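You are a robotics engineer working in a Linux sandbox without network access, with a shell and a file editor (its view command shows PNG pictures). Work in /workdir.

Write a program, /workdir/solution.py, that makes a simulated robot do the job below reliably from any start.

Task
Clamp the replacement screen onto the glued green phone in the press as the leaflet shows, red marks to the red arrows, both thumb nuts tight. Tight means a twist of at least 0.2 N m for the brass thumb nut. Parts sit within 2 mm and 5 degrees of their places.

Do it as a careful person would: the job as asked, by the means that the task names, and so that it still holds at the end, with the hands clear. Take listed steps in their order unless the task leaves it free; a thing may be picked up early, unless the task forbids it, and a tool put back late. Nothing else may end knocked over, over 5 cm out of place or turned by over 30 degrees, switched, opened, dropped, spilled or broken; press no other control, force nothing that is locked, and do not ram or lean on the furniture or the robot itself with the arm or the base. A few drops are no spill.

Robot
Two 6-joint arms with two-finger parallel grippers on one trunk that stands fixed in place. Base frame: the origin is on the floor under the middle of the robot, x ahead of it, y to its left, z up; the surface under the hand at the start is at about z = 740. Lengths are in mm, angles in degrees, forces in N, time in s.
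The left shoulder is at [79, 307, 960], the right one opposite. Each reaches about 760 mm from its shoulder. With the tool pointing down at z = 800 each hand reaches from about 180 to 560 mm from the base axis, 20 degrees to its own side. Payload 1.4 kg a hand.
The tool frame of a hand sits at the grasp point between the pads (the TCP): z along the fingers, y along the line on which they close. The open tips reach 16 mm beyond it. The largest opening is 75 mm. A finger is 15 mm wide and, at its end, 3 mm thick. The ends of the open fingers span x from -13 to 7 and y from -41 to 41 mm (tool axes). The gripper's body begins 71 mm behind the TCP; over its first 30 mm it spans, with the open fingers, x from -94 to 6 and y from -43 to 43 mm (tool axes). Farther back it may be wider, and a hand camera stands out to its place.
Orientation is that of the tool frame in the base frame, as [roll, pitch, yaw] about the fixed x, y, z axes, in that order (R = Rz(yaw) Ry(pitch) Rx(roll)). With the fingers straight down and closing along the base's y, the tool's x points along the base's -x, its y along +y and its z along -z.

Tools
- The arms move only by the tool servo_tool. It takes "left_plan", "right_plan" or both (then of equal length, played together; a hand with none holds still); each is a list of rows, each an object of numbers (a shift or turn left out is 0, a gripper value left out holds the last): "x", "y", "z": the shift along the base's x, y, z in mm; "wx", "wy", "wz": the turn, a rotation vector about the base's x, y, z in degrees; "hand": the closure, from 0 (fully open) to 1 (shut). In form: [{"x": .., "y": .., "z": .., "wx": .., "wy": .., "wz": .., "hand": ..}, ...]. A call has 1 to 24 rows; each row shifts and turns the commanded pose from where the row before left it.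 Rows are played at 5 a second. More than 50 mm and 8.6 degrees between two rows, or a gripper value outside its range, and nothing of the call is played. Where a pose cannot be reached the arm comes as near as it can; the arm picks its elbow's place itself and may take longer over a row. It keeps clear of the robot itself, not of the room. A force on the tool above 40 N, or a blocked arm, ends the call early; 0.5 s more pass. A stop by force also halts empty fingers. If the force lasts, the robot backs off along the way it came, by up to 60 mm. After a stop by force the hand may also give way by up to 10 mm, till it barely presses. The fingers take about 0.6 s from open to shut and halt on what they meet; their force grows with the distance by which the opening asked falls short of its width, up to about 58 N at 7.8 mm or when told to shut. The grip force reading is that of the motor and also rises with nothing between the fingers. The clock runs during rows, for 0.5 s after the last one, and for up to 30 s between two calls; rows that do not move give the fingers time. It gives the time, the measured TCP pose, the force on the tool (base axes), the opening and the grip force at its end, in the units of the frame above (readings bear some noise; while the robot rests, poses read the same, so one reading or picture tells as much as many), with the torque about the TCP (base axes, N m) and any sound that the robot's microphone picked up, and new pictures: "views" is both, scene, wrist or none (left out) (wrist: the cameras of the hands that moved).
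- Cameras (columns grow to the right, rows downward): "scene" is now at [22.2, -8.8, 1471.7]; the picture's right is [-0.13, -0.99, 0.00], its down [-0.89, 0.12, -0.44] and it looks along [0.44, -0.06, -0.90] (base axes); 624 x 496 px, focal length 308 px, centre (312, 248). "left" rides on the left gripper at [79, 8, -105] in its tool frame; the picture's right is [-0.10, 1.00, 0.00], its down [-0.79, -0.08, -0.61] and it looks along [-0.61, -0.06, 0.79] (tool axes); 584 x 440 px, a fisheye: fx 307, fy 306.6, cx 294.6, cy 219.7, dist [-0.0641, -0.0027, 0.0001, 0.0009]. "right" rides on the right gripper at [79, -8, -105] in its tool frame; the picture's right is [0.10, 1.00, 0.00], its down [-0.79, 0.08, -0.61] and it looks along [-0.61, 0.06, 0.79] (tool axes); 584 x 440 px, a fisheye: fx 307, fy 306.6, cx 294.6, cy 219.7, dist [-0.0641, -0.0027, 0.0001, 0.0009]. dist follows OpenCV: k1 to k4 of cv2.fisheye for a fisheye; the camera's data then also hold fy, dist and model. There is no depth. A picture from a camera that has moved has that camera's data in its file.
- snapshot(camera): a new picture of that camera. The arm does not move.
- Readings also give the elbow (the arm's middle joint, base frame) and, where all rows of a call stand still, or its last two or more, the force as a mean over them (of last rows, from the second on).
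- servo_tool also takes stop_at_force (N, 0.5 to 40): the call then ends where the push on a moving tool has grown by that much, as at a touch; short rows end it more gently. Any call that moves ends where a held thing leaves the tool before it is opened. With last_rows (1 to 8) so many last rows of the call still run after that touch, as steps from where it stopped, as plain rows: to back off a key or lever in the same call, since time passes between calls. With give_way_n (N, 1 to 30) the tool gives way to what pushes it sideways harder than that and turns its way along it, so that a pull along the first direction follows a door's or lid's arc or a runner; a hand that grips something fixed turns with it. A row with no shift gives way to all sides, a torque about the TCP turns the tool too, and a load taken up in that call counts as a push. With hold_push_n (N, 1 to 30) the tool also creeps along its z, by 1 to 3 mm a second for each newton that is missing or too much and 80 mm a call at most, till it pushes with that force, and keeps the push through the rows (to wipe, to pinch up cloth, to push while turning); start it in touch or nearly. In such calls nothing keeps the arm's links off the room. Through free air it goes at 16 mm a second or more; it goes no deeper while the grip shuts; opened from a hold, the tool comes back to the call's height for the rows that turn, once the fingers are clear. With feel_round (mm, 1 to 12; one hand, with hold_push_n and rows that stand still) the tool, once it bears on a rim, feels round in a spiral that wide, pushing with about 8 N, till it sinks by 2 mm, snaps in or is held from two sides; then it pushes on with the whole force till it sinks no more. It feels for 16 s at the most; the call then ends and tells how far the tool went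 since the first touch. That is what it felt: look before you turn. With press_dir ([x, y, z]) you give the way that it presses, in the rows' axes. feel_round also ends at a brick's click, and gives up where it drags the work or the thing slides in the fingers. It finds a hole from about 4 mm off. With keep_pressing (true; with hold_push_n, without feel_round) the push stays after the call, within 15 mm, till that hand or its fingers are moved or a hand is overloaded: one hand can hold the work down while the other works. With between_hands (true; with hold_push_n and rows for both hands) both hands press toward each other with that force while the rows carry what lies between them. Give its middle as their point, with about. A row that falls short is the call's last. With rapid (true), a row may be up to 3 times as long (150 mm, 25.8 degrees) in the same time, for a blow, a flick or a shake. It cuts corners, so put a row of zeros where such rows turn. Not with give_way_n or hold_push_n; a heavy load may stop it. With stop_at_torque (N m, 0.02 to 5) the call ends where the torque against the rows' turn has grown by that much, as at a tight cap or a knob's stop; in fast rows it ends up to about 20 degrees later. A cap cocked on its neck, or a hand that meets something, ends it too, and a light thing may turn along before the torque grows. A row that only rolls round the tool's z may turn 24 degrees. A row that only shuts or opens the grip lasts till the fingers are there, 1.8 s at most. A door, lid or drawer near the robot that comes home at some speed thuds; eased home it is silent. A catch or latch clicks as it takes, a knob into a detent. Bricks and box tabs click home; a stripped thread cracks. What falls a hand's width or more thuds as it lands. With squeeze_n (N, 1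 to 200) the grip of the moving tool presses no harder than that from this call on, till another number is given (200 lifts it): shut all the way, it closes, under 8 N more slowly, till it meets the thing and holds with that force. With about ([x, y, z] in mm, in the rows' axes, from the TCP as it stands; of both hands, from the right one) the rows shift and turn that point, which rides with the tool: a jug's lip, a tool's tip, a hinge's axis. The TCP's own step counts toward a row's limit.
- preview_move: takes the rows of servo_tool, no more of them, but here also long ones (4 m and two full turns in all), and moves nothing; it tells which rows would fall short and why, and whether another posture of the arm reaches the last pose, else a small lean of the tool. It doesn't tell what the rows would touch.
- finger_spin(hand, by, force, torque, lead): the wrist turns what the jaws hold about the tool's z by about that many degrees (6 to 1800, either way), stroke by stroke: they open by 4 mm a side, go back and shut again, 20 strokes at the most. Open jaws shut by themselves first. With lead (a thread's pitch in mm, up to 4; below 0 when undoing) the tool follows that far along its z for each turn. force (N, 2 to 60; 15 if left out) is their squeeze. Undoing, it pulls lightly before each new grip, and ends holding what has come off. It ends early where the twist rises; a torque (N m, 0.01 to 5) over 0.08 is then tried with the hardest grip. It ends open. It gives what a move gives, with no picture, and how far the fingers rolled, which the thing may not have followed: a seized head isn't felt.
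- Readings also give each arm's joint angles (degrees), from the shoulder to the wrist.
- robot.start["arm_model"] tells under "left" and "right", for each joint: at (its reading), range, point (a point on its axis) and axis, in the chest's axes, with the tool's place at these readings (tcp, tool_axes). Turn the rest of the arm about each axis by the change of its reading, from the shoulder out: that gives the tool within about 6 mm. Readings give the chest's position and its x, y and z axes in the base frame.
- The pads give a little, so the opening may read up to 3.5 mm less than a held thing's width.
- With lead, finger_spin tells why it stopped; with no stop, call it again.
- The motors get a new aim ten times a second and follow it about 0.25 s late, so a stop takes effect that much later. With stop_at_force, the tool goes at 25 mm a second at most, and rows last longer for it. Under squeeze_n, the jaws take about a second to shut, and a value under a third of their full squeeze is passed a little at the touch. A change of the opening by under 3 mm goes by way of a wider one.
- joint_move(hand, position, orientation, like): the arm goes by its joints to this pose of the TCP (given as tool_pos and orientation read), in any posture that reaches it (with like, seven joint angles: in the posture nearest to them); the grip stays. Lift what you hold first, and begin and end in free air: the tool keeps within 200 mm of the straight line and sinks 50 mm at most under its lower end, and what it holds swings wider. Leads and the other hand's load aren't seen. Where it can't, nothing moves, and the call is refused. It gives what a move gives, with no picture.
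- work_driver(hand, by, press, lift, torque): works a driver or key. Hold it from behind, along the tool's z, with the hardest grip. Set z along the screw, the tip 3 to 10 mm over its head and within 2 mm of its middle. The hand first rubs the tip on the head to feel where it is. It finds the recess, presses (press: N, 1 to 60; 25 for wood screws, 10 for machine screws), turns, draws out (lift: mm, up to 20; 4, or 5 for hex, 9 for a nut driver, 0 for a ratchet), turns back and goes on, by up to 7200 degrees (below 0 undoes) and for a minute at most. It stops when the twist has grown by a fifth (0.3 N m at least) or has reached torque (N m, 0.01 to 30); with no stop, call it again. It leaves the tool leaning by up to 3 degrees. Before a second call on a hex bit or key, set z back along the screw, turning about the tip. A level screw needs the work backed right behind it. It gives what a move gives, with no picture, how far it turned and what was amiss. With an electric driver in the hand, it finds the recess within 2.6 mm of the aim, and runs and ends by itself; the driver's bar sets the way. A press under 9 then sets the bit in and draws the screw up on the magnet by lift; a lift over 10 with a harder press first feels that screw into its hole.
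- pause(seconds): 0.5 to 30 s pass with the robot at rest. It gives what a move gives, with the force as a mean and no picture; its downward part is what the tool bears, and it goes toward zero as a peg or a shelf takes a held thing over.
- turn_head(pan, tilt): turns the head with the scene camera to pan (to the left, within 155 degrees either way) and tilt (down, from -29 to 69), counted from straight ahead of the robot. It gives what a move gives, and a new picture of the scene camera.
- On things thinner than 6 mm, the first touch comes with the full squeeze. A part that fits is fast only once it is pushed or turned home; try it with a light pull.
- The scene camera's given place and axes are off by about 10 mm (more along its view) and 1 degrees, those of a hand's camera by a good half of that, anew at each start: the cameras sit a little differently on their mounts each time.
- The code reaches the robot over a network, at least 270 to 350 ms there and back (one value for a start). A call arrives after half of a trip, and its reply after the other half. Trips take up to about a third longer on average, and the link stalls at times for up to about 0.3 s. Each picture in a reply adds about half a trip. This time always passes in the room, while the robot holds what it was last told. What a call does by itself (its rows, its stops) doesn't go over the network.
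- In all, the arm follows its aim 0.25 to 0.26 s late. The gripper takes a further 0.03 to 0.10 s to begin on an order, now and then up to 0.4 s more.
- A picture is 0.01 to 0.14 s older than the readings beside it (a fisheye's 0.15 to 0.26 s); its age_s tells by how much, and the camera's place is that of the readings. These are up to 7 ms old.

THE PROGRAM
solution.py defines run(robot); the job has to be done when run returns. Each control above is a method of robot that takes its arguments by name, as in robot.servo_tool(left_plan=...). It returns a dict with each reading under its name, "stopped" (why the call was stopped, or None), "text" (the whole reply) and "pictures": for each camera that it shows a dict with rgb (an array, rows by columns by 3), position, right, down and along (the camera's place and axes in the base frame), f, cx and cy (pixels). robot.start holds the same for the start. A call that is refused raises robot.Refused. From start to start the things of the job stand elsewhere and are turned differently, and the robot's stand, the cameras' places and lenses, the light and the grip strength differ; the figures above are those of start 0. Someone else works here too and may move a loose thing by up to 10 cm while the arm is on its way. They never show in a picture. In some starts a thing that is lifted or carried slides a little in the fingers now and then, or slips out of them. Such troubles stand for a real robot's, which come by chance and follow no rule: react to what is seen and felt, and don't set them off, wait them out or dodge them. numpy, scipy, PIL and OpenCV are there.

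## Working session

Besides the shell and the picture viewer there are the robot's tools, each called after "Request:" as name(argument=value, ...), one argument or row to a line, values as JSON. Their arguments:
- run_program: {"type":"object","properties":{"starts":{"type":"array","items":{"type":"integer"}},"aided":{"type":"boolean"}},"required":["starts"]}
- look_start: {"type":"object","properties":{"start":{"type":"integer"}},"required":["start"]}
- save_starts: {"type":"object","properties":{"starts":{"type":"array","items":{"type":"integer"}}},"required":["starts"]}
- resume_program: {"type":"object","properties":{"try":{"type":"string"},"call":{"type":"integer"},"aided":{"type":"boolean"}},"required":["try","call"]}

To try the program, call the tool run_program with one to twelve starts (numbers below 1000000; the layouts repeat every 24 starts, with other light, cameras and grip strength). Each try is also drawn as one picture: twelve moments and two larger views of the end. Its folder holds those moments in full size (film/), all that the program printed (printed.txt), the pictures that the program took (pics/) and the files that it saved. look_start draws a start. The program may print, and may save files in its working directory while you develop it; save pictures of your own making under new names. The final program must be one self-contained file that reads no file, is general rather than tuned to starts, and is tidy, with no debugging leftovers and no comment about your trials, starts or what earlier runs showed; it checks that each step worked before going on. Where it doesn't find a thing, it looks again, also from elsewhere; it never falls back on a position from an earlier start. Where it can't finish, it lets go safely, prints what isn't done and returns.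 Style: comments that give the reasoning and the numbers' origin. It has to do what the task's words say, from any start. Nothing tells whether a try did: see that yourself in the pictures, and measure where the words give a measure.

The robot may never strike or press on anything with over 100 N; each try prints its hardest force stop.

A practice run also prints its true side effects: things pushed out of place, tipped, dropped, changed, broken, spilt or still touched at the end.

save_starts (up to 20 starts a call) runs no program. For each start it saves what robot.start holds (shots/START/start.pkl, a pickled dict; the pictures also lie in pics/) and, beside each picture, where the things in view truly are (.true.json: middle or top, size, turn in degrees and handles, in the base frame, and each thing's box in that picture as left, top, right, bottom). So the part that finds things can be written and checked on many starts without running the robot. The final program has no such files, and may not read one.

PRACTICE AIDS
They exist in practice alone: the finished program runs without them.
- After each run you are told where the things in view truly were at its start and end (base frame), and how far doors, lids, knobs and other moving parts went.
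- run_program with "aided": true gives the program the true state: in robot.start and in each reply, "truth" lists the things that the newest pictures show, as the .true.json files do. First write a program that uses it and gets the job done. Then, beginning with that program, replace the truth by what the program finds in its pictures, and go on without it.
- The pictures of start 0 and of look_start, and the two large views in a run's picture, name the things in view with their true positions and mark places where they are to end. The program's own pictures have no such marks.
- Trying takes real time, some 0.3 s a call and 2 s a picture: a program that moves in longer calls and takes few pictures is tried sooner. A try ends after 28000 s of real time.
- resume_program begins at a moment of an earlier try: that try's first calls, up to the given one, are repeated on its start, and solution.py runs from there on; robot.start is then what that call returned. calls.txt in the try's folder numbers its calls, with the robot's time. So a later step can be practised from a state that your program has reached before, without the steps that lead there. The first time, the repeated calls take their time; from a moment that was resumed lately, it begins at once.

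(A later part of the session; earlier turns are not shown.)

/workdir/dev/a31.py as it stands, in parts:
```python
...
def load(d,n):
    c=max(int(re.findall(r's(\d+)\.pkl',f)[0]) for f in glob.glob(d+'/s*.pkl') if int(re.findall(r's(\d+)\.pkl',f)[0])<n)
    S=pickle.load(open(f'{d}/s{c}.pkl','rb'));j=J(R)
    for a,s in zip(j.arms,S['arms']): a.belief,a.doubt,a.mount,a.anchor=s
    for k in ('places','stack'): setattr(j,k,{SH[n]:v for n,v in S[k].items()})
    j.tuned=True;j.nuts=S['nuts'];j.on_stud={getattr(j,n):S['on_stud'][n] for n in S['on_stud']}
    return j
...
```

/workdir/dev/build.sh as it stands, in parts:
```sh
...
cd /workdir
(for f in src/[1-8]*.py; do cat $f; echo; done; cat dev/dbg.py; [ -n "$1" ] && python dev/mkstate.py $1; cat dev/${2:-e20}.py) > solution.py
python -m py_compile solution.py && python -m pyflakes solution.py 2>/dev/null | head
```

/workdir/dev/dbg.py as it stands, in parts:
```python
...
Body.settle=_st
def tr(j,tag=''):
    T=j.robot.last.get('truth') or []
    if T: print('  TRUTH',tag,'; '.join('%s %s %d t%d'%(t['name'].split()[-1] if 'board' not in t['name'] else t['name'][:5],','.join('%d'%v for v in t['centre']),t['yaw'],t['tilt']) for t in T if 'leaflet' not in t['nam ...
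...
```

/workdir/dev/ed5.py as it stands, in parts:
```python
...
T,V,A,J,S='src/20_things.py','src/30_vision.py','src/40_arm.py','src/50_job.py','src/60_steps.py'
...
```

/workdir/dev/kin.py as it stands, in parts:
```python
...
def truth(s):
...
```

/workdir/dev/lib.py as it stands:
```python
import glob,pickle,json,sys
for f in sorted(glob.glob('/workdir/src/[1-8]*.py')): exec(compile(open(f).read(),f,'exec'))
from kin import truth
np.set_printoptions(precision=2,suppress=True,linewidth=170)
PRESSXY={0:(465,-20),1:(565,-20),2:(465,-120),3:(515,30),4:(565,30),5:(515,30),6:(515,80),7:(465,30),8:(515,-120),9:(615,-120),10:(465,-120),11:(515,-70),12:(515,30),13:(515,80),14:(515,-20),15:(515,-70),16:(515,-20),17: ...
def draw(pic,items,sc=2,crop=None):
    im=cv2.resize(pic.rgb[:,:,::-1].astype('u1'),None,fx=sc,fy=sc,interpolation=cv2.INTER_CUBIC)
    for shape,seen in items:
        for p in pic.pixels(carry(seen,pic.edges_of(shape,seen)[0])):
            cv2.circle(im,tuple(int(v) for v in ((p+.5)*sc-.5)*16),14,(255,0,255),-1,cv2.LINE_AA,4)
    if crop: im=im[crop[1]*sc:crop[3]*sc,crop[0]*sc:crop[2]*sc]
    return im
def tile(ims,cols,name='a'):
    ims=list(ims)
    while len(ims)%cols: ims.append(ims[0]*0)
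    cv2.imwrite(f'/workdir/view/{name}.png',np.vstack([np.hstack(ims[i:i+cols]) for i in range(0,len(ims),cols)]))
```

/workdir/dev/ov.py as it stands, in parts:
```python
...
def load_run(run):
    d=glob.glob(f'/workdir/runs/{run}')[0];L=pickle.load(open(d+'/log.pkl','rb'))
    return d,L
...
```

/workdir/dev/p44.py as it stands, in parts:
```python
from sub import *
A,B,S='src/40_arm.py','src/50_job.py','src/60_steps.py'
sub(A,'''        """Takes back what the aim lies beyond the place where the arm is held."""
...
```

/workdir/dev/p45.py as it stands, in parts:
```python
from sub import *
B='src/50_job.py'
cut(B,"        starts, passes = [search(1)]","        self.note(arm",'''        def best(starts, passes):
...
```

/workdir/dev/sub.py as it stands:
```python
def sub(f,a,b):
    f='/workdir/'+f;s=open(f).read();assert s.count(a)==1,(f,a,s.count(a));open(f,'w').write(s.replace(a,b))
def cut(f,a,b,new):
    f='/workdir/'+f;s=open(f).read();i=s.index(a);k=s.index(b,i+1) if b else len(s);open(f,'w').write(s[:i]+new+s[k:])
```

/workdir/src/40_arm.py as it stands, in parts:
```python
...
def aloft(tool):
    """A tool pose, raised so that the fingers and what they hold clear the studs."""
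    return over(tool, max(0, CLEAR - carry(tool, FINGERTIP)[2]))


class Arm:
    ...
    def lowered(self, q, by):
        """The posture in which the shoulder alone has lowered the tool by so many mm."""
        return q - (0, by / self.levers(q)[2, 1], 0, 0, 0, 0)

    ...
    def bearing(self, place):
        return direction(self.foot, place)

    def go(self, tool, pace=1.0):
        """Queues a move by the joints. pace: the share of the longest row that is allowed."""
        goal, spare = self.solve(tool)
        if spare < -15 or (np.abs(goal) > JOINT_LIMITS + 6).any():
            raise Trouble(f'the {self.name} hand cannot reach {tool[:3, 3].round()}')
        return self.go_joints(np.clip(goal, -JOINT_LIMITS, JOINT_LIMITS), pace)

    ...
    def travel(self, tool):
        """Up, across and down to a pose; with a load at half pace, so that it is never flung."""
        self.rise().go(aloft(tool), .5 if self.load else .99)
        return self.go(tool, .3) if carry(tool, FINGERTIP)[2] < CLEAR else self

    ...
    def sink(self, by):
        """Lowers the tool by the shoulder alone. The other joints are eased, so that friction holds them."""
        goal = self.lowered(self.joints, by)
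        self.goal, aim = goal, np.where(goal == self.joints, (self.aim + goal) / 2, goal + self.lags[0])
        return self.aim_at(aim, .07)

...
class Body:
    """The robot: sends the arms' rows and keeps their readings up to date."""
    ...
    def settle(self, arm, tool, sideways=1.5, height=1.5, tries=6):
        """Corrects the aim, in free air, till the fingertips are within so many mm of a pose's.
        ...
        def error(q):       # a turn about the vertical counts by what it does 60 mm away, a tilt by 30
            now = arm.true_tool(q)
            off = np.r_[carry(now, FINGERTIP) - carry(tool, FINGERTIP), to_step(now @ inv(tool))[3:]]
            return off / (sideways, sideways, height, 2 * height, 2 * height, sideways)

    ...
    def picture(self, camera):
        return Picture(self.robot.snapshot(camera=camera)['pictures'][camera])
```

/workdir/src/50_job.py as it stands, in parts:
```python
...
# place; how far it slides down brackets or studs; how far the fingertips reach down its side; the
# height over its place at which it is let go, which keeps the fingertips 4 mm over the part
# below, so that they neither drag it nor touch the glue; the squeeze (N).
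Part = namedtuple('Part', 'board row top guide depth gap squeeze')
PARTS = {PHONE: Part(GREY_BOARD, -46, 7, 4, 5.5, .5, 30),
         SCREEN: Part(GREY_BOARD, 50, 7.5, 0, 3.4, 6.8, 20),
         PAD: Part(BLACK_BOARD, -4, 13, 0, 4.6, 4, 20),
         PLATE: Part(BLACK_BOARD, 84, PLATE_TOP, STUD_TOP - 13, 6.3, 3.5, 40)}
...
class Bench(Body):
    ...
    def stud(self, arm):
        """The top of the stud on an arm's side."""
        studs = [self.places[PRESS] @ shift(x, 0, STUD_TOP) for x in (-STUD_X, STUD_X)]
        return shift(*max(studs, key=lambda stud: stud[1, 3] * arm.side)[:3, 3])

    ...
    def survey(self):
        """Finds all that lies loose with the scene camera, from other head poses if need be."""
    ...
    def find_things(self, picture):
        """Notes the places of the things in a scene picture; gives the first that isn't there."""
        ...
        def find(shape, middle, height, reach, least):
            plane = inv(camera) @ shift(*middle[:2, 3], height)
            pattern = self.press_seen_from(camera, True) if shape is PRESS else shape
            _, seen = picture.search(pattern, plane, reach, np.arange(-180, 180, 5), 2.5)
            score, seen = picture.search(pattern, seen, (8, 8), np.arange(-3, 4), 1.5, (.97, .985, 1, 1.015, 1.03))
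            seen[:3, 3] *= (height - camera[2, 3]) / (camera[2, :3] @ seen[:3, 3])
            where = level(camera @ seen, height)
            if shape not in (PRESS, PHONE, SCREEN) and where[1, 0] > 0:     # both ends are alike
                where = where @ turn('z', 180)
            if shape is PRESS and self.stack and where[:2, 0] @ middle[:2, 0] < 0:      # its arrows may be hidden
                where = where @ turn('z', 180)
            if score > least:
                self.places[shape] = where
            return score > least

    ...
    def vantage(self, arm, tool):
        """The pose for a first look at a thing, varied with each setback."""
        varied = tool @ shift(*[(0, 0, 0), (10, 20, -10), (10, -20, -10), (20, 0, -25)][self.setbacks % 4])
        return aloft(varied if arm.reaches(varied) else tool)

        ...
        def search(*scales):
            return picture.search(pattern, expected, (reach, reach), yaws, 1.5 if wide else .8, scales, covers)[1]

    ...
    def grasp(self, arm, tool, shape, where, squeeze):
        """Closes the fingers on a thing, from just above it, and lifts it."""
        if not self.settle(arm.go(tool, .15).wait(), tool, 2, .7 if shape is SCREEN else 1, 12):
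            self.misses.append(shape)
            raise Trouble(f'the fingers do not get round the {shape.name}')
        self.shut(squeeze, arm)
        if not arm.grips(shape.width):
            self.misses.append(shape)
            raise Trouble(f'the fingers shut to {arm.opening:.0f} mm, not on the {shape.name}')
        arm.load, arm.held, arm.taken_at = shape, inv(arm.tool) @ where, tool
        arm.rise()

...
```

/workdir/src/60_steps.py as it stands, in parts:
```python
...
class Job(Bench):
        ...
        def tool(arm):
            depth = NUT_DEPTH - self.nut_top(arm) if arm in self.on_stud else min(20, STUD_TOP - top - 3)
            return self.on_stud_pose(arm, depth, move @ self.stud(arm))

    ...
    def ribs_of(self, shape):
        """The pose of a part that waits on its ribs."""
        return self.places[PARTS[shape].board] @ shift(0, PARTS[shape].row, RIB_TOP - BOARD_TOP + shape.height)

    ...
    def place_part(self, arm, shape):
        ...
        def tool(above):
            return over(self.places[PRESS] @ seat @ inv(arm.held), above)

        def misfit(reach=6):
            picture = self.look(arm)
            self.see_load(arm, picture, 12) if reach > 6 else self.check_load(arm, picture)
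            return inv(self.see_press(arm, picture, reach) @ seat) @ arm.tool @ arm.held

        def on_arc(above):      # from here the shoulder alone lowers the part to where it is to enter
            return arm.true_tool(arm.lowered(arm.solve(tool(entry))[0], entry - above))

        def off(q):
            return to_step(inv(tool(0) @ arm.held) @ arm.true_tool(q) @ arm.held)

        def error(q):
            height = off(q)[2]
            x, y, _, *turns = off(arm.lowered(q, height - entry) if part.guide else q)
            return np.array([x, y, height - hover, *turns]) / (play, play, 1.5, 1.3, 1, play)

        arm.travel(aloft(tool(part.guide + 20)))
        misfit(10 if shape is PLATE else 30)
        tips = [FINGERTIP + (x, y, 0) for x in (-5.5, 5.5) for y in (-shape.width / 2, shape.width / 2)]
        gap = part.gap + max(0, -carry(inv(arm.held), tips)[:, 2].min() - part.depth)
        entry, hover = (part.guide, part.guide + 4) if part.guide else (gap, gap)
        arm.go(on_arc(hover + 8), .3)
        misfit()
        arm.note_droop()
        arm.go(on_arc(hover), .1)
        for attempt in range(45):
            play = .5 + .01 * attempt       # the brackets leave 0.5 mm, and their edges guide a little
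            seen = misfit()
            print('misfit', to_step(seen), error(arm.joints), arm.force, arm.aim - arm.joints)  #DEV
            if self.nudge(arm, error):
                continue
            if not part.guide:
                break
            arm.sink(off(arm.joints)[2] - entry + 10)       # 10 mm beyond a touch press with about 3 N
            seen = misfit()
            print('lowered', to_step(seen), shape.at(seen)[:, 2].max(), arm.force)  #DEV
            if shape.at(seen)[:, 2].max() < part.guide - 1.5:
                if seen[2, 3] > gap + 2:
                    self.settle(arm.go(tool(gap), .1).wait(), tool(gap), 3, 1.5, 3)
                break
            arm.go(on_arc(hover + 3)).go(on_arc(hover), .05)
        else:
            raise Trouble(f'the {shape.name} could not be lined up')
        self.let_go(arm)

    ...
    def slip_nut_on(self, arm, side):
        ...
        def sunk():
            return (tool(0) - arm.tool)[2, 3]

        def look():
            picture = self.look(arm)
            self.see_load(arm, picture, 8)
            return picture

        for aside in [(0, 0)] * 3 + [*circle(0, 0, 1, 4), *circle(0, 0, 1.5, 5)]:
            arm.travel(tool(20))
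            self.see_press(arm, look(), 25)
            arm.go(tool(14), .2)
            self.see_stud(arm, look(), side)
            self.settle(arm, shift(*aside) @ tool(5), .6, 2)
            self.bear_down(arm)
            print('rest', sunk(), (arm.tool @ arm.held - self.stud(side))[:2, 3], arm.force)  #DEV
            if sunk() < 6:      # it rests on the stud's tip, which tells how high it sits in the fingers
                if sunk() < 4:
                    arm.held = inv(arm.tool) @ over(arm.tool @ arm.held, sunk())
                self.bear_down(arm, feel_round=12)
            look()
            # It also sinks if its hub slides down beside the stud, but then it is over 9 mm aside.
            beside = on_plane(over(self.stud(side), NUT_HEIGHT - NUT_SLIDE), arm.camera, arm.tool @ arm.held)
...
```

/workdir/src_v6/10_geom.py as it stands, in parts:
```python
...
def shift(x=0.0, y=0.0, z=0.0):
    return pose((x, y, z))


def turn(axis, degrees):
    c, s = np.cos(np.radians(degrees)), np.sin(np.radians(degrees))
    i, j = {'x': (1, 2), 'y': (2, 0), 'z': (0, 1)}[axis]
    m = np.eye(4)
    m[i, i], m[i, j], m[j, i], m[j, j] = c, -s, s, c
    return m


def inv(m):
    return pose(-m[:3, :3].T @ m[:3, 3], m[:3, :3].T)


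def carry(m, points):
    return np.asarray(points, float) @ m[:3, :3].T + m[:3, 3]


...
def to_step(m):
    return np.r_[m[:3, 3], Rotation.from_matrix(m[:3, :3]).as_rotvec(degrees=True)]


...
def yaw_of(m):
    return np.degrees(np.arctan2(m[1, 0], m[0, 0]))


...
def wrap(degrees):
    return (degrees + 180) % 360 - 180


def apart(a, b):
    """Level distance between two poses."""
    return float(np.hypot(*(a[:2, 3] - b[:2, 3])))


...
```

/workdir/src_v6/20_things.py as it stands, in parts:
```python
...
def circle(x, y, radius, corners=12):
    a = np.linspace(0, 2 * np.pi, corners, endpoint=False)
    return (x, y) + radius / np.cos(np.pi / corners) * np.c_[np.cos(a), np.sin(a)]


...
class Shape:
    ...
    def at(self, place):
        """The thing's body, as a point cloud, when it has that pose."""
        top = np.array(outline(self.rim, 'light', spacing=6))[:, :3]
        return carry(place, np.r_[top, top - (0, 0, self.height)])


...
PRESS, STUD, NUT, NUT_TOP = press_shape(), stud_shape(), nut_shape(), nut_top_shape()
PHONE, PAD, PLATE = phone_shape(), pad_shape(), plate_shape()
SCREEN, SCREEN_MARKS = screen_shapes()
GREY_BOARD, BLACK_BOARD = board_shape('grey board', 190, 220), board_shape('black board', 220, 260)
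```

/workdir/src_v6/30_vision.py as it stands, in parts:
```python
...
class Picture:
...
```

View /workdir/view/a.png

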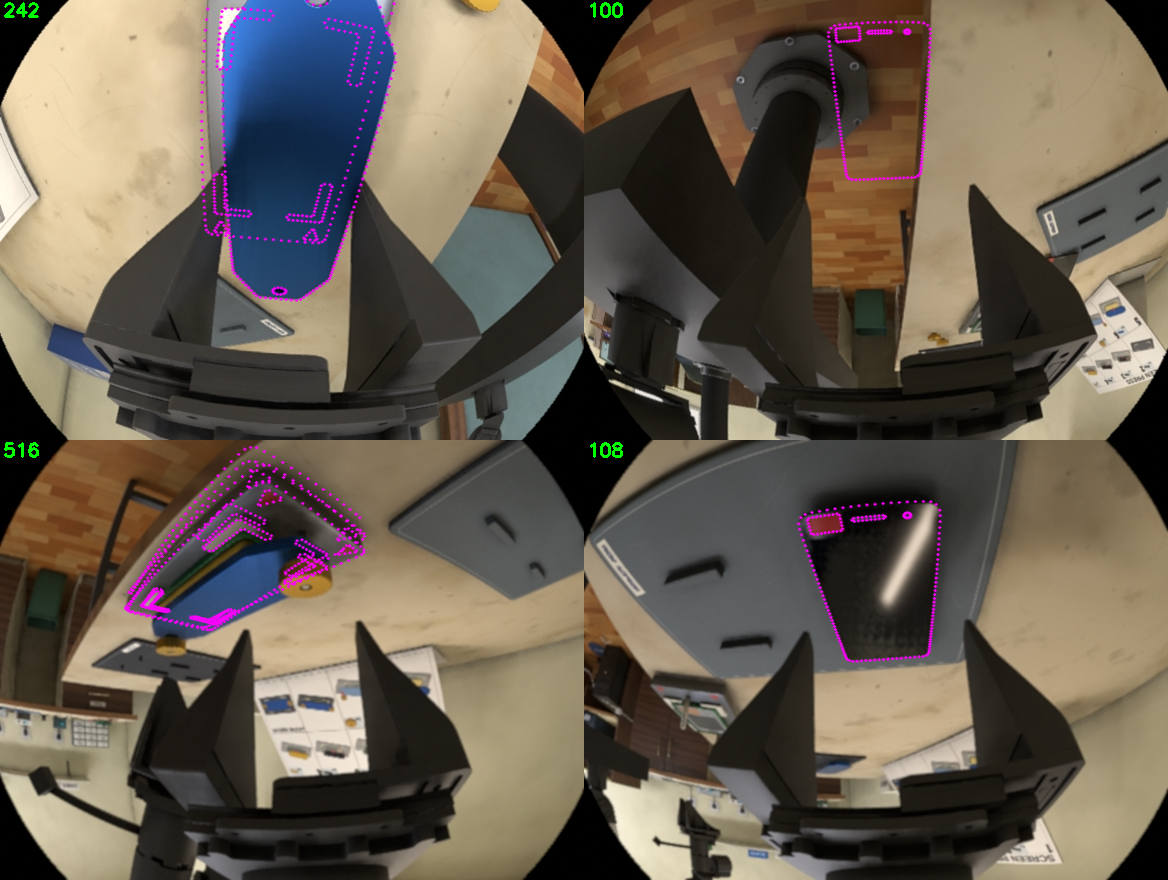

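```bash
cd /workdir && cat > dev/a41.py <<'E'
import sys;sys.path.insert(0,'/workdir/dev')
from ov import *
d,L=load_run('046_start22');ims=[]
for f in sorted(glob.glob(d+'/pics/*scene.png'))[3:6]:
    j=json.load(open(f[:-3]+'json'));j['rgb']=cv2.imread(f)[:,:,::-1];p=Picture(j);cam=p.camera;it=[]
    for mid,reach in((shift(500),(280,600)),(shift(520),(255,600)),(shift(506,116),(30,30))):
        plane=inv(cam)@shift(*mid[:2,3],755)
        s0,seen=p.search(SCREEN,plane,reach,np.arange(-180,180,5),2.5)
        s1,seen=p.search(SCREEN,seen,(8,8),np.arange(-3,4),1.5,(.97,.985,1,1.015,1.03))
        print(f[-14:],round(s0,2),round(s1,2),to_step(cam@seen).round());it.append((SCREEN,seen))
    ims.append(draw(p,[],3,(190,160,310,320)))
tile(ims,3)
E
python dev/a41.py
```

```text
/117_scene.png 0.5 0.45 [235. 373. 755.   0.   0. -93.]
/117_scene.png 0.44 0.39 [441. -42. 733.   0.  -0. -92.]
/117_scene.png 0.41 0.54 [479.  96. 766.  -0.  -0. -67.]
/127_scene.png 0.48 0.43 [226. 362. 776.  -0.  -0. -90.]
/127_scene.png 0.47 0.47 [471.  97. 755.  -0.  -0. -83.]
/127_scene.png 0.42 0.55 [482.  99. 755.  -0.  -0. -66.]
/136_scene.png 0.49 0.49 [470.  99. 755.   0.   0. -82.]
/136_scene.png 0.49 0.49 [470.  99. 755.   0.   0. -82.]
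/136_scene.png 0.44 0.6 [480. 102. 755.   0.  -0. -70.]
```

View /workdir/view/a.png

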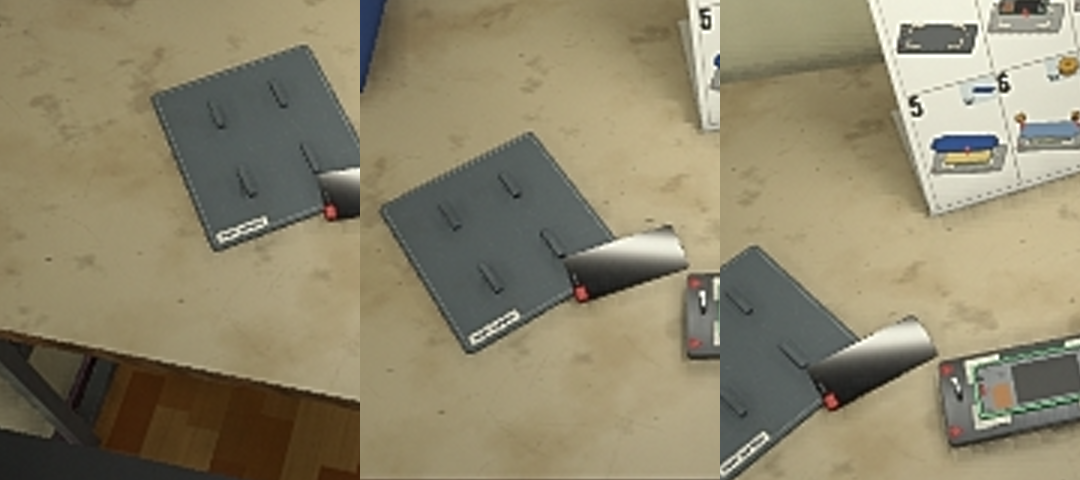

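```bash
cd /workdir/dev && cat > p46.py <<'E'
from sub import *
A,B,S='src/40_arm.py','src/50_job.py','src/60_steps.py'
cut(B,"            _, seen = picture.search(pattern, plane, reach, np.arange(-180","            seen[:3, 3] *= (height",'''            rough = [picture.search(pattern, plane, reach, (yaw - 5, yaw, yaw + 5), 2.5) for yaw in range(0, 360, 15)]
            fine = [picture.search(pattern, seen, (8, 8), range(-3, 4), 1.5, (.97, .985, 1, 1.015, 1.03))
                    for _, seen in sorted(rough, key=lambda hit: hit[0])[-6:]]
            score, seen = max(fine, key=lambda hit: hit[0])
''')
sub(B,"SCREEN: Part(GREY_BOARD, 50, 7.5, 0, 3.4, 6.8, 20)","SCREEN: Part(GREY_BOARD, 50, 7.5, 0, 3.8, 7, 20)")
sub(B,"PAD: Part(BLACK_BOARD, -4, 13, 0, 4.6, 4, 20)","PAD: Part(BLACK_BOARD, -4, 13, 0, 4.6, 1, 20)")
sub(B,'''# height over its place at which it is let go, which keeps the fingertips 4 mm over the part
# below, so that they neither drag it nor touch the glue; the squeeze (N).''','''# height over its place at which it is let go, which keeps the fingertips off the part below
# and nearly 4 mm over the glue; the squeeze (N).''')
sub(B,"tool, 2, .7 if shape is SCREEN else 1, 12)","tool, 2, .9, 12)")
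sub(S,'''        arm.travel(aloft(tool(part.guide + 20)))
        misfit(10 if shape is PLATE else 30)
''','''        arm.travel(self.vantage(arm, shift(-40) @ tool(part.guide + 20)))       # aside, or the part hides the press
        misfit(30)
''')
sub(S,"off(arm.lowered(q, height - entry) if part.guide else q)","off(q if shape is SCREEN else arm.lowered(q, height - entry))")
sub(S,'''        entry, hover = (part.guide, part.guide + 4) if part.guide else (gap, gap)
        arm.go(on_arc(hover + 8), .3)
''','''        entry = part.guide or gap
        hover = entry if shape is SCREEN else entry + 4
        arm.travel(on_arc(hover + 8))
''')
cut(S,"            if not part.guide:\n                break","                if seen[2, 3] > gap + 2:",'''            if shape is SCREEN:
                break
            # An aim 13 mm beyond a touch presses with about 4 N, enough to slip past an edge.
            arm.sink(off(arm.joints)[2] - entry + (13 if part.guide else 1))
            seen = misfit()
            print('lowered', to_step(seen), shape.at(seen)[:, 2].max(), arm.force)  #DEV
            if shape.at(seen)[:, 2].max() < entry - 1.5 if part.guide else apart(seen, np.eye(4)) < play + .4:
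''')
sub(S,"                if seen[2, 3] > gap + 2:","                if part.guide and seen[2, 3] > gap + 2:")
sub(S,'''        for aside in [(0, 0)] * 3 + [*circle(0, 0, 1, 4), *circle(0, 0, 1.5, 5)]:
''','''        # Under a push the soft wrist lets the nut slide outward, so it is set on a little short.
        for aside, short in itertools.product((0, 0, 1, -1), (1.2, .5, 2.5)):
''')
sub(S,"            self.settle(arm, shift(*aside) @ tool(5), .6, 2)\n","""            offset = carry(turn('z', arm.bearing(self.stud(side))), (-short, aside, 0))
            self.settle(arm, shift(*offset) @ tool(5), .6, 2)
""")
sub('dev/dbg.py',"def tr(j",'''_nudge=Body.nudge
def _nd(self,arm,error):
    if error.__qualname__.startswith('Body'): print('    nudge',error(arm.joints),arm.joints,arm.aim-arm.joints,round(arm.droop,2))
    return _nudge(self,arm,error)
Body.nudge=_nd
def tr(j''')
E
python p46.py; cd ..; dev/build.sh; sed -n '/def place_part/,/self.let_go(arm)/p' src/60_steps.py | tail -38; cat dev/fake.py | head -30; ls dev/a*.py | wc -l; grep -l "find_things" dev/*.py
```

```text
        def off(q):
            return to_step(inv(tool(0) @ arm.held) @ arm.true_tool(q) @ arm.held)

        def error(q):
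            height = off(q)[2]
            x, y, _, *turns = off(q if shape is SCREEN else arm.lowered(q, height - entry))
            return np.array([x, y, height - hover, *turns]) / (play, play, 1.5, 1.3, 1, play)

        arm.travel(self.vantage(arm, shift(-40) @ tool(part.guide + 20)))       # aside, or the part hides the press
        misfit(30)
        tips = [FINGERTIP + (x, y, 0) for x in (-5.5, 5.5) for y in (-shape.width / 2, shape.width / 2)]
        gap = part.gap + max(0, -carry(inv(arm.held), tips)[:, 2].min() - part.depth)
        entry = part.guide or gap
        hover = entry if shape is SCREEN else entry + 4
        arm.travel(on_arc(hover + 8))
        misfit()
        arm.note_droop()
        arm.go(on_arc(hover), .1)
        for attempt in range(45):
            play = .5 + .01 * attempt       # the brackets leave 0.5 mm, and their edges guide a little
            seen = misfit()
            print('misfit', to_step(seen), error(arm.joints), arm.force, arm.aim - arm.joints)  #DEV
            if self.nudge(arm, error):
                continue
            if shape is SCREEN:
                break
            # An aim 13 mm beyond a touch presses with about 4 N, enough to slip past an edge.
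            arm.sink(off(arm.joints)[2] - entry + (13 if part.guide else 1))
            seen = misfit()
            print('lowered', to_step(seen), shape.at(seen)[:, 2].max(), arm.force)  #DEV
            if shape.at(seen)[:, 2].max() < entry - 1.5 if part.guide else apart(seen, np.eye(4)) < play + .4:
                if part.guide and seen[2, 3] > gap + 2:
                    self.settle(arm.go(tool(gap), .1).wait(), tool(gap), 3, 1.5, 3)
                break
            arm.go(on_arc(hover + 3)).go(on_arc(hover), .05)
        else:
            raise Trouble(f'the {shape.name} could not be lined up')
        self.let_go(arm)
# smoke test of the code paths with a crude stand-in (no pictures): catches typos before a long run
import sys;sys.path.insert(0,'/workdir/dev')
from a31 import *
import lib,time
d,L=load_run('035_start0');j=load(d,8)
def play(**o):
    for a in j.arms:
        for r in a.rows:
            if 'hand' in r: a.opening=75*(1-r['hand'])
        if a.rows: a.joints=a.goal=np.clip(a.joints,*a.aim-LAGS)+np.random.randn(6)*.03
        a.rows=[]
j.play=play;j.picture=lambda c:None;Arm.grips=lambda s,w:True
j.see=lambda arm,p,shape,guess,*a,**k:Fit(inv(arm.camera)@guess,np.eye(6)*10,100,100)
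j.survey=lambda:None;j.retake_aims=lambda:None
def bear(arm,**o): arm.joints=arm.goal=arm.aim=arm.solve(over(arm.tool,-9 if o else -5))[0]
j.bear_down=bear
t=time.time()
j.places[PHONE]=shift(60,-150)@j.places[PHONE]@turn('x',12);j.put_back(j.left,PHONE);print('put',time.time()-t)
j.setbacks=1
try: j.work()
except Trouble as e: print(e)
j.tidy_up();print(time.time()-t)
41
dev/a21.py
dev/a31.py
```

```bash
cd /workdir && python dev/fake.py | tail -2; cat dev/a21.py; ls shots | wc -l; time timeout 560 python dev/a21.py 2>&1 | tail -50 | cut -c1-150
```

```text
the nuts do not stay tight
5.353125810623169
# offline: survey + planning on the saved scene pictures
import sys;sys.path.insert(0,'dev')
from lib import *
import time
class R: pass
class Stop(Exception): pass
ims=[]
for s in range(24,48):
    r=R();r.start=pickle.load(open(f'shots/{s-24}/start.pkl','rb'));j=Job(r);T=truth(s-24)
    p=Picture(pickle.load(open(glob.glob(f'runs/01[67]_start{s}/survey.pkl')[0],'rb'))['pictures']['scene']);t0=time.time()
    off=pickle.load(open('dev/surveys.pkl','rb'))[s]['press'][:2,3]-PRESSXY[s-24]
    m=j.find_things(p,shift(*-off)@p.camera);j.home=j.places[PRESS];t1=time.time()
    nut=[min((np.hypot(*(n[:2,3]-t['centre'][:2])).round(),n[2,3]-t['foot_top_z'][1]) for t in T['nut']) for n in j.nuts]
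    log=[];j.shelve_nut=lambda n:log.append('shelve t%s'%j.reach_out(j.right,8,n));goal=[j.places[PRESS]];j.slide_press=goal.append
    j.draw_press_near();g=goal[-1]
    print(s,m and m.name,[(int(a),int(b)) for a,b in nut],PRESSXY[s-24],'->',g[:2,3].round(),j.work_tilt(g,8),log,'pull',[int(np.hypot(*j.pull_for(k)[:2,3])) for k in PARTS],'nut tilt',[min(j.reach_out(a,8,n) for a in j.arms) for n in j.nuts],round(t1-t0),round(time.time()-t1))
    im=np.full((170,330,3),255,'u1');px=lambda P:np.c_[165-P[:,1]/3.6,(800-P[:,0])/3.6].astype('i4')
    for sh,pl,c in [(k,v,(0,0,0)) for k,v in j.places.items()]+[(NUT,n,(0,140,255)) for n in j.nuts]+[(PRESS,g,(0,0,255))]+[(PARTS[k].board,j.pull_for(k)@j.places[PARTS[k].board],(255,0,0)) for k in (SCREEN,PLATE)]:
        cv2.polylines(im,[cv2.convexHull(px(sh.at(pl)))],True,c)
    cv2.putText(im,str(s-24),(2,14),0,.5,(0,0,0));ims.append(im)
tile(ims,4)
24
Traceback (most recent call last):
  File "/workdir/dev/a21.py", line 12, in <module>
    m=j.find_things(p,shift(*-off)@p.camera);j.home=j.places[PRESS];t1=time.time()
TypeError: Bench.find_things() takes 2 positional arguments but 3 were given
real	0m0.687s
user	0m0.778s
sys	0m0.084s
```

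```bash
cd /workdir && cat > dev/a42.py <<'E'
import sys;sys.path.insert(0,'dev')
from lib import *
import time
class R: pass
for s in range(24,48):
    r=R();r.start=pickle.load(open(f'shots/{s-24}/start.pkl','rb'));j=Job(r);T=truth(s-24)
    p=Picture(pickle.load(open(glob.glob(f'runs/01[67]_start{s}/survey.pkl')[0],'rb'))['pictures']['scene']);t0=time.time()
    m=j.find_things(p);off=j.places[PRESS][:2,3]-PRESSXY[s-24]
    o=[(int(np.hypot(*(j.places[k][:2,3]-off-T[k.name][0]['centre'][:2]))),int(wrap(yaw_of(j.places[k])-T[k.name][0]['yaw']))) for k in PARTS if k.name in T]
    print(s,m and m.name,o,[int(apart(j.places[k],j.ribs_of(k))) for k in PARTS],round(time.time()-t0))
E
timeout 570 python dev/a42.py
```

```text
Traceback (most recent call last):
  File "/workdir/dev/a42.py", line 9, in <module>
    o=[(int(np.hypot(*(j.places[k][:2,3]-off-T[k.name][0]['centre'][:2]))),int(wrap(yaw_of(j.places[k])-T[k.name][0]['yaw']))) for k in PARTS if k.name in T]
                                             ~~~~~~~~~^^^
KeyError: 0
```

```bash
cd /workdir && ls src dev && wc -l src/*.py && cat src/10_geom.py src/20_things.py
```

```text
dev:
a1.py
a10.py
a11.py
a12.py
a13.py
a14.py
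a15.py
a16.py
a17.py
a18.py
a19.py
a2.py
a20.py
a21.py
a22.py
a23.py
a24.py
a25.py
a26.py
a27.py
a28.py
a29.py
a3.py
a30.py
a31.py
a32.py
a33.py
a34.py
a35.py
a36.py
a37.py
a38.py
a39.py
a4.py
a40.py
a41.py
a42.py
a5.py
a6.py
a7.py
a8.py
a9.py
ba.py
base.py
build.sh
dbg.py
e1.py
e10.py
e11.py
e12.py
e13.py
e14.py
e2.py
e20.py
e21.py
e22.py
e23.py
e24.py
e25.py
e26.py
e3.py
e4.py
e5.py
e6.py
e7.py
e8.py
e9.py
ed1.py
ed2.py
ed3.py
ed4.py
ed5.py
ed6.py
fake.py
k1.py
k2.py
k3.py
kin.py
l2.sh
lg.sh
lib.py
low.py
mk25.py
mk26.py
mkstate.py
mont.py
nl.sh
ov.py
p30.py
p31.py
p32.py
p33.py
p34.py
p35.py
p36.py
p37.py
p38.py
p39.py
p40.py
p41.py
p42.py
p43.py
p44.py
p45.py
p46.py
press0.pkl
res.py
show.py
st.py
sub.py
surveys.pkl
tb.sh
vis0.py
vis1.py

src:
10_geom.py
20_things.py
30_vision.py
40_arm.py
50_job.py
60_steps.py
70_run.py
  112 src/10_geom.py
  160 src/20_things.py
  163 src/30_vision.py
  304 src/40_arm.py
  321 src/50_job.py
  566 src/60_steps.py
   17 src/70_run.py
 1643 total
import itertools
from collections import namedtuple

import cv2
import numpy as np
from scipy.spatial.transform import Rotation


class Trouble(Exception):
    """A step did not work out; the text says what was seen or felt."""


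# ---------------------------------------------------------------- poses
# A pose is a 4x4 matrix. A "step" is six numbers: a shift (mm) and a rotation vector (degrees).

def pose(place=(0, 0, 0), axes=np.eye(3)):
    m = np.eye(4)
    m[:3, :3], m[:3, 3] = axes, place
    return m


def shift(x=0.0, y=0.0, z=0.0):
    return pose((x, y, z))


def turn(axis, degrees):
    c, s = np.cos(np.radians(degrees)), np.sin(np.radians(degrees))
    i, j = {'x': (1, 2), 'y': (2, 0), 'z': (0, 1)}[axis]
    m = np.eye(4)
    m[i, i], m[i, j], m[j, i], m[j, j] = c, -s, s, c
    return m


def inv(m):
    return pose(-m[:3, :3].T @ m[:3, 3], m[:3, :3].T)


def carry(m, points):
    return np.asarray(points, float) @ m[:3, :3].T + m[:3, 3]


def from_step(step):
    return pose(step[:3], Rotation.from_rotvec(step[3:], degrees=True).as_matrix())


def to_step(m):
    return np.r_[m[:3, 3], Rotation.from_matrix(m[:3, :3]).as_rotvec(degrees=True)]


def step_map(m):
    """The matrix that rewrites a small step given in frame m as one in m's parent frame."""
    out = np.kron(np.eye(2), m[:3, :3])
    out[:3, 3:] = np.radians(np.cross(m[:3, 3], m[:3, :3].T).T)
    return out


def slopes_of(function, at):
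    """The Jacobian, by small differences."""
    return np.array([function(at + step) - function(at) for step in np.eye(len(at)) * .01]).T / .01


def yaw_of(m):
    return np.degrees(np.arctan2(m[1, 0], m[0, 0]))


def tilt_of(m):
    return np.degrees(np.arccos(np.clip(m[2, 2], -1, 1)))


def flat(x, y, z, yaw=0.0):
    return shift(x, y, z) @ turn('z', yaw)


def level(m, height=None):
    """The same pose without its tilt, and at another height if one is given."""
    return flat(*m[:2, 3], m[2, 3] if height is None else height, yaw_of(m))


def wrap(degrees):
    return (degrees + 180) % 360 - 180


def apart(a, b):
    """Level distance between two poses."""
    return float(np.hypot(*(a[:2, 3] - b[:2, 3])))


def direction(a, b):
    """The yaw that points from one pose to another."""
    x, y = b[:2, 3] - a[:2, 3]
    return np.degrees(np.arctan2(y, x))


def shadow(points, eye):
    """Where the lines of sight to some points pass through the plane z = 0."""
    return eye[:2] + (points - eye)[..., :2] * eye[2] / (eye[2] - points[..., 2:])


def on_plane(plane, camera, thing):
    """Where a thing appears to be, in a plane's x and y."""
    return shadow((inv(plane) @ thing)[:3, 3], (inv(plane) @ camera)[:3, 3])


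def hull_of(*clouds):
    """The area, seen from above, that some point clouds span."""
    return cv2.convexHull(np.vstack(clouds)[:, :2].astype('f4'))


def outside(area, place):
    """How far a pose lies outside an area; below 0 within it."""
    return -cv2.pointPolygonTest(area, place[:2, 3].tolist(), True)

# ---------------------------------------------------------------- the things
# Sizes were measured in close pictures. Each thing's frame has its origin in the middle of its
# top face and x along its length; the red marks and the red arrows are at the -x end.

TABLE = 740.0           # height of the table, as the robot's description gives it
BOARD_TOP = TABLE + 6   # both boards are 6 mm thick ...
RIB_TOP = TABLE + 13    # ... and carry each part on two ribs, 7 mm high
PRESS_TOP = TABLE + 14.5
RIB_X, RIB_WIDTH = 35.5, 8.0
STUD_X, STUD_TOP, PLATE_TOP = 78.0, 36.5, 21.0           # in the press's frame
NUT_HEIGHT, NUT_HEAD, NUT_RADIUS, HUB_RADIUS = 15.0, 9.0, 13.4, 6.0     # a knurled head on a narrower hub

# An outline is looked for in the mix of red, green and blue in which its inside is the brighter.
MIXES = {'light': (.33, .33, .33), 'dark': (-.4, -.4, -.2), 'red': (1, -.5, -.5), 'green': (-.5, 1, -.5),
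         'not green': (.5, -1, .5), 'yellow': (.5, .5, -1), 'blue': (-1, 0, 1), 'not blue': (0, -.5, -.5),
         'glass': (-.4, -.4, -.2), 'brass': (.5, .5, -1), 'steel': (1, 0, -1)}
GLASS, BRASS, STEEL = map(list(MIXES).index, ('glass', 'brass', 'steel'))


def mixed(rgb, mix):
    grey = rgb @ np.array(list(MIXES.values())[mix], 'f4')
    if mix not in (BRASS, STEEL):
        return grey
    # Bare metal mirrors the room, from near black to near white: only its hue is to be trusted.
    return (np.maximum if mix == BRASS else np.minimum)(grey, 0) * 170 / (rgb.max(-1) + 30)


def box(x0, x1, y0, y1, radius=0.0):
    """Corners of a rectangle, anticlockwise, rounded if a radius is given."""
    r = radius
    middles = [(x1 - r, y1 - r), (x0 + r, y1 - r), (x0 + r, y0 + r), (x1 - r, y0 + r)]
    return np.array([(x + r * np.cos(a), y + r * np.sin(a)) for k, (x, y) in enumerate(middles)
                     for a in np.radians(90 * k + np.linspace(0, 90, 4 if r else 1))])


def circle(x, y, radius, corners=12):
    a = np.linspace(0, 2 * np.pi, corners, endpoint=False)
    return (x, y) + radius / np.cos(np.pi / corners) * np.c_[np.cos(a), np.sin(a)]


def outline(corners, mix, z=0.0, wall=0.0, spacing=3.0):
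    """Sample points along a level outline: place, direction, mix, height of the wall below."""
    corners = np.array(corners, float)
    if cv2.contourArea(corners.astype('f4'), True) < 0:
        corners = corners[::-1]
    samples = []
    for a, b in zip(corners, np.roll(corners, -1, 0)):
        length = np.linalg.norm(b - a)
        count = max(1, int(length / spacing))
        for t in (np.arange(count) + .5) / count:
            samples.append([*(a + t * (b - a)), z, *(b - a) / length, 0, list(MIXES).index(mix), wall])
    return samples


class Shape:
    """What the cameras can see of a thing: its rim, its thickness and its edges."""

    def __init__(self, name, rim, height, samples):
        self.name, self.rim, self.height = name, np.array(rim, float), height
        self.length, self.width = np.ptp(self.rim, axis=0)
        self.samples = samples = np.array(samples, float)
        self.points, self.along = samples[:, :3], samples[:, 3:6]
        self.mix, self.wall = samples[:, 6].astype(int), samples[:, 7]

    def at(self, place):
        """The thing's body, as a point cloud, when it has that pose."""
        top = np.array(outline(self.rim, 'light', spacing=6))[:, :3]
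        return carry(place, np.r_[top, top - (0, 0, self.height)])


def press_shape():
    rim = box(-95, 95, -46, 46, 6)
    edges = outline(rim, 'dark', -.7, 14, 6)
    corner = np.array([(34, 37.5), (68, 37.5), (68, 12.5), (63, 12.5), (63, 30.5), (34, 30.5)])
    for side in (-1, 1):
        edges += outline(corner * (1, side), 'light', 4) + outline(corner * (-1, side), 'light', 4)
        edges += outline([(-91, 28.2 * side), (-91, 39.8 * side), (-78.4, 34 * side)], 'red', .1)
    return Shape('press', rim, 15, edges)


def phone_shape():
    rim = box(-62.2, 61.8, -29.5, 29.5, 7)
    return Shape('phone', rim, 7,
                 outline(rim, 'green', 0, 6) + outline(box(-60.4, 60, -27.7, 27.7, 5), 'not green', -.7)
                 + outline(box(-46.5, -29.4, -22.8, 2.9), 'red', -2.2) + outline(box(-57, -53.3, -7, 7), 'red', -2.2)
                 + outline(box(-24.7, 41.5, -21.8, 21.8), 'dark', -2.2) + outline(box(45.8, 52.4, -7, 7), 'dark', -2.2))


def screen_shapes():
    """The whole screen, and only its red mark, slit and lens, which show on any background."""
    rim = box(-60, 60, -27.5, 27.5, 5)
    marks = (outline(box(-58.1, -49.45, -23.4, -10.7), 'red', spacing=1.5)
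             + outline(box(-55, -53.35, -6.4, 6.4), 'light', spacing=1.5)
             + outline(circle(-54.15, 14.75, 1.3), 'light'))
    return Shape('screen', rim, 2, outline(rim, 'glass', 0, 2) + marks), Shape("screen's mark", rim, 2, marks)


def pad_shape():
    rim = box(-58.4, 58.4, -26.7, 26.7, 5)
    return Shape('pad', rim, 6, outline(rim, 'yellow', 0, 6))


def plate_shape():
    half = np.array([(61.3, -26.9), (87.7, -13), (87.7, 13), (61.3, 26.9)])
    rim = np.r_[half, -half]
    holes = [outline(circle(x, 0, 4), 'not blue') for x in (-STUD_X, STUD_X)]
    return Shape('plate', rim, 8, outline(rim, 'blue', 0, 8) + holes[0] + holes[1])


def nut_shape():
    rim = circle(0, 0, NUT_RADIUS, 36)
    return Shape('nut', rim, NUT_HEIGHT, outline(rim, 'brass', -.4, NUT_HEAD) + outline(circle(0, 0, 3, 8), 'dark'))


def nut_silhouette(lie, eye):
    """How a nut with this pose appears from there, drawn on the plane z = 0."""
    head, hub = (hull_of(shadow(carry(lie, [(x, y, z) for x, y in circle(0, 0, radius, 36) for z in (0, -height)]), eye))
                 for radius, height in ((NUT_RADIUS, NUT_HEAD), (HUB_RADIUS, NUT_HEIGHT)))
    samples = [sample for one, other in ((head, hub), (hub, head)) for sample in outline(one[:, 0], 'brass', spacing=1.5)
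               if outside(other, shift(*sample[:2])) > 0]
    return Shape('nut', head[:, 0], NUT_HEIGHT, samples)


def nut_top_shape():
    """Only the hole and the far rim, seen from -x: over the press the near wall mirrors the plate."""
    rim = circle(0, 0, NUT_RADIUS, 36)
    hole = np.array(outline(circle(0, 0, 2.8, 10), 'brass')) * (1, 1, 1, -1, -1, 1, 1, 1)
    return Shape("nut's top", rim, NUT_HEIGHT, [*hole, *(s for s in outline(rim, 'brass', -.4) if s[0] > -3)])


def stud_shape():
    """A stud as it shows against the plate, on an upright plane (y up) through its hole's near edge."""
    rim = np.r_[[(-3, 9)], circle(0, 3, 2.9)[6:], [(3, 3), (3, 9)]]
    return Shape('stud', rim, 0, [sample for sample in outline(rim, 'steel', spacing=1) if sample[1] < 9])


def board_shape(name, length, width):
    rim = box(-length / 2, length / 2, -width / 2, width / 2, 8)
    return Shape(name, rim, 6, outline(rim, 'dark', -.5, 5, 6))


def finger_shape(opening):
    """The silhouette of both fingers in the tool frame: up the outside, over the tip, down the back."""
    line = np.array([(4.8, 24.9, -67), (7.2, 23.1, -50.1), (7, 7.5, -12.3), (6.9, 2.65, 15.8), (6, 0, 15.3),
                     (-4.4, 0, 15.4), (-16.7, -.1, 1), (-54.8, 2.5, -41)]) + (0, opening / 2, 0)
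    samples = []
    for side in (1, -1):
        for a, b, count in zip(line * (1, side, 1), line[1:] * (1, side, 1), (5, 14, 14, 3, 4, 10, 14)):
            for t in np.linspace(0, 1, count + 4)[2:-2]:
                samples.append([*(a + t * (b - a)), *side * (b - a) / np.linalg.norm(b - a),
                                list(MIXES).index('dark'), 0])
    return Shape('fingers', line[:, :2], 0, samples)


PRESS, STUD, NUT, NUT_TOP = press_shape(), stud_shape(), nut_shape(), nut_top_shape()
PHONE, PAD, PLATE = phone_shape(), pad_shape(), plate_shape()
SCREEN, SCREEN_MARKS = screen_shapes()
GREY_BOARD, BLACK_BOARD = board_shape('grey board', 190, 220), board_shape('black board', 220, 260)
```

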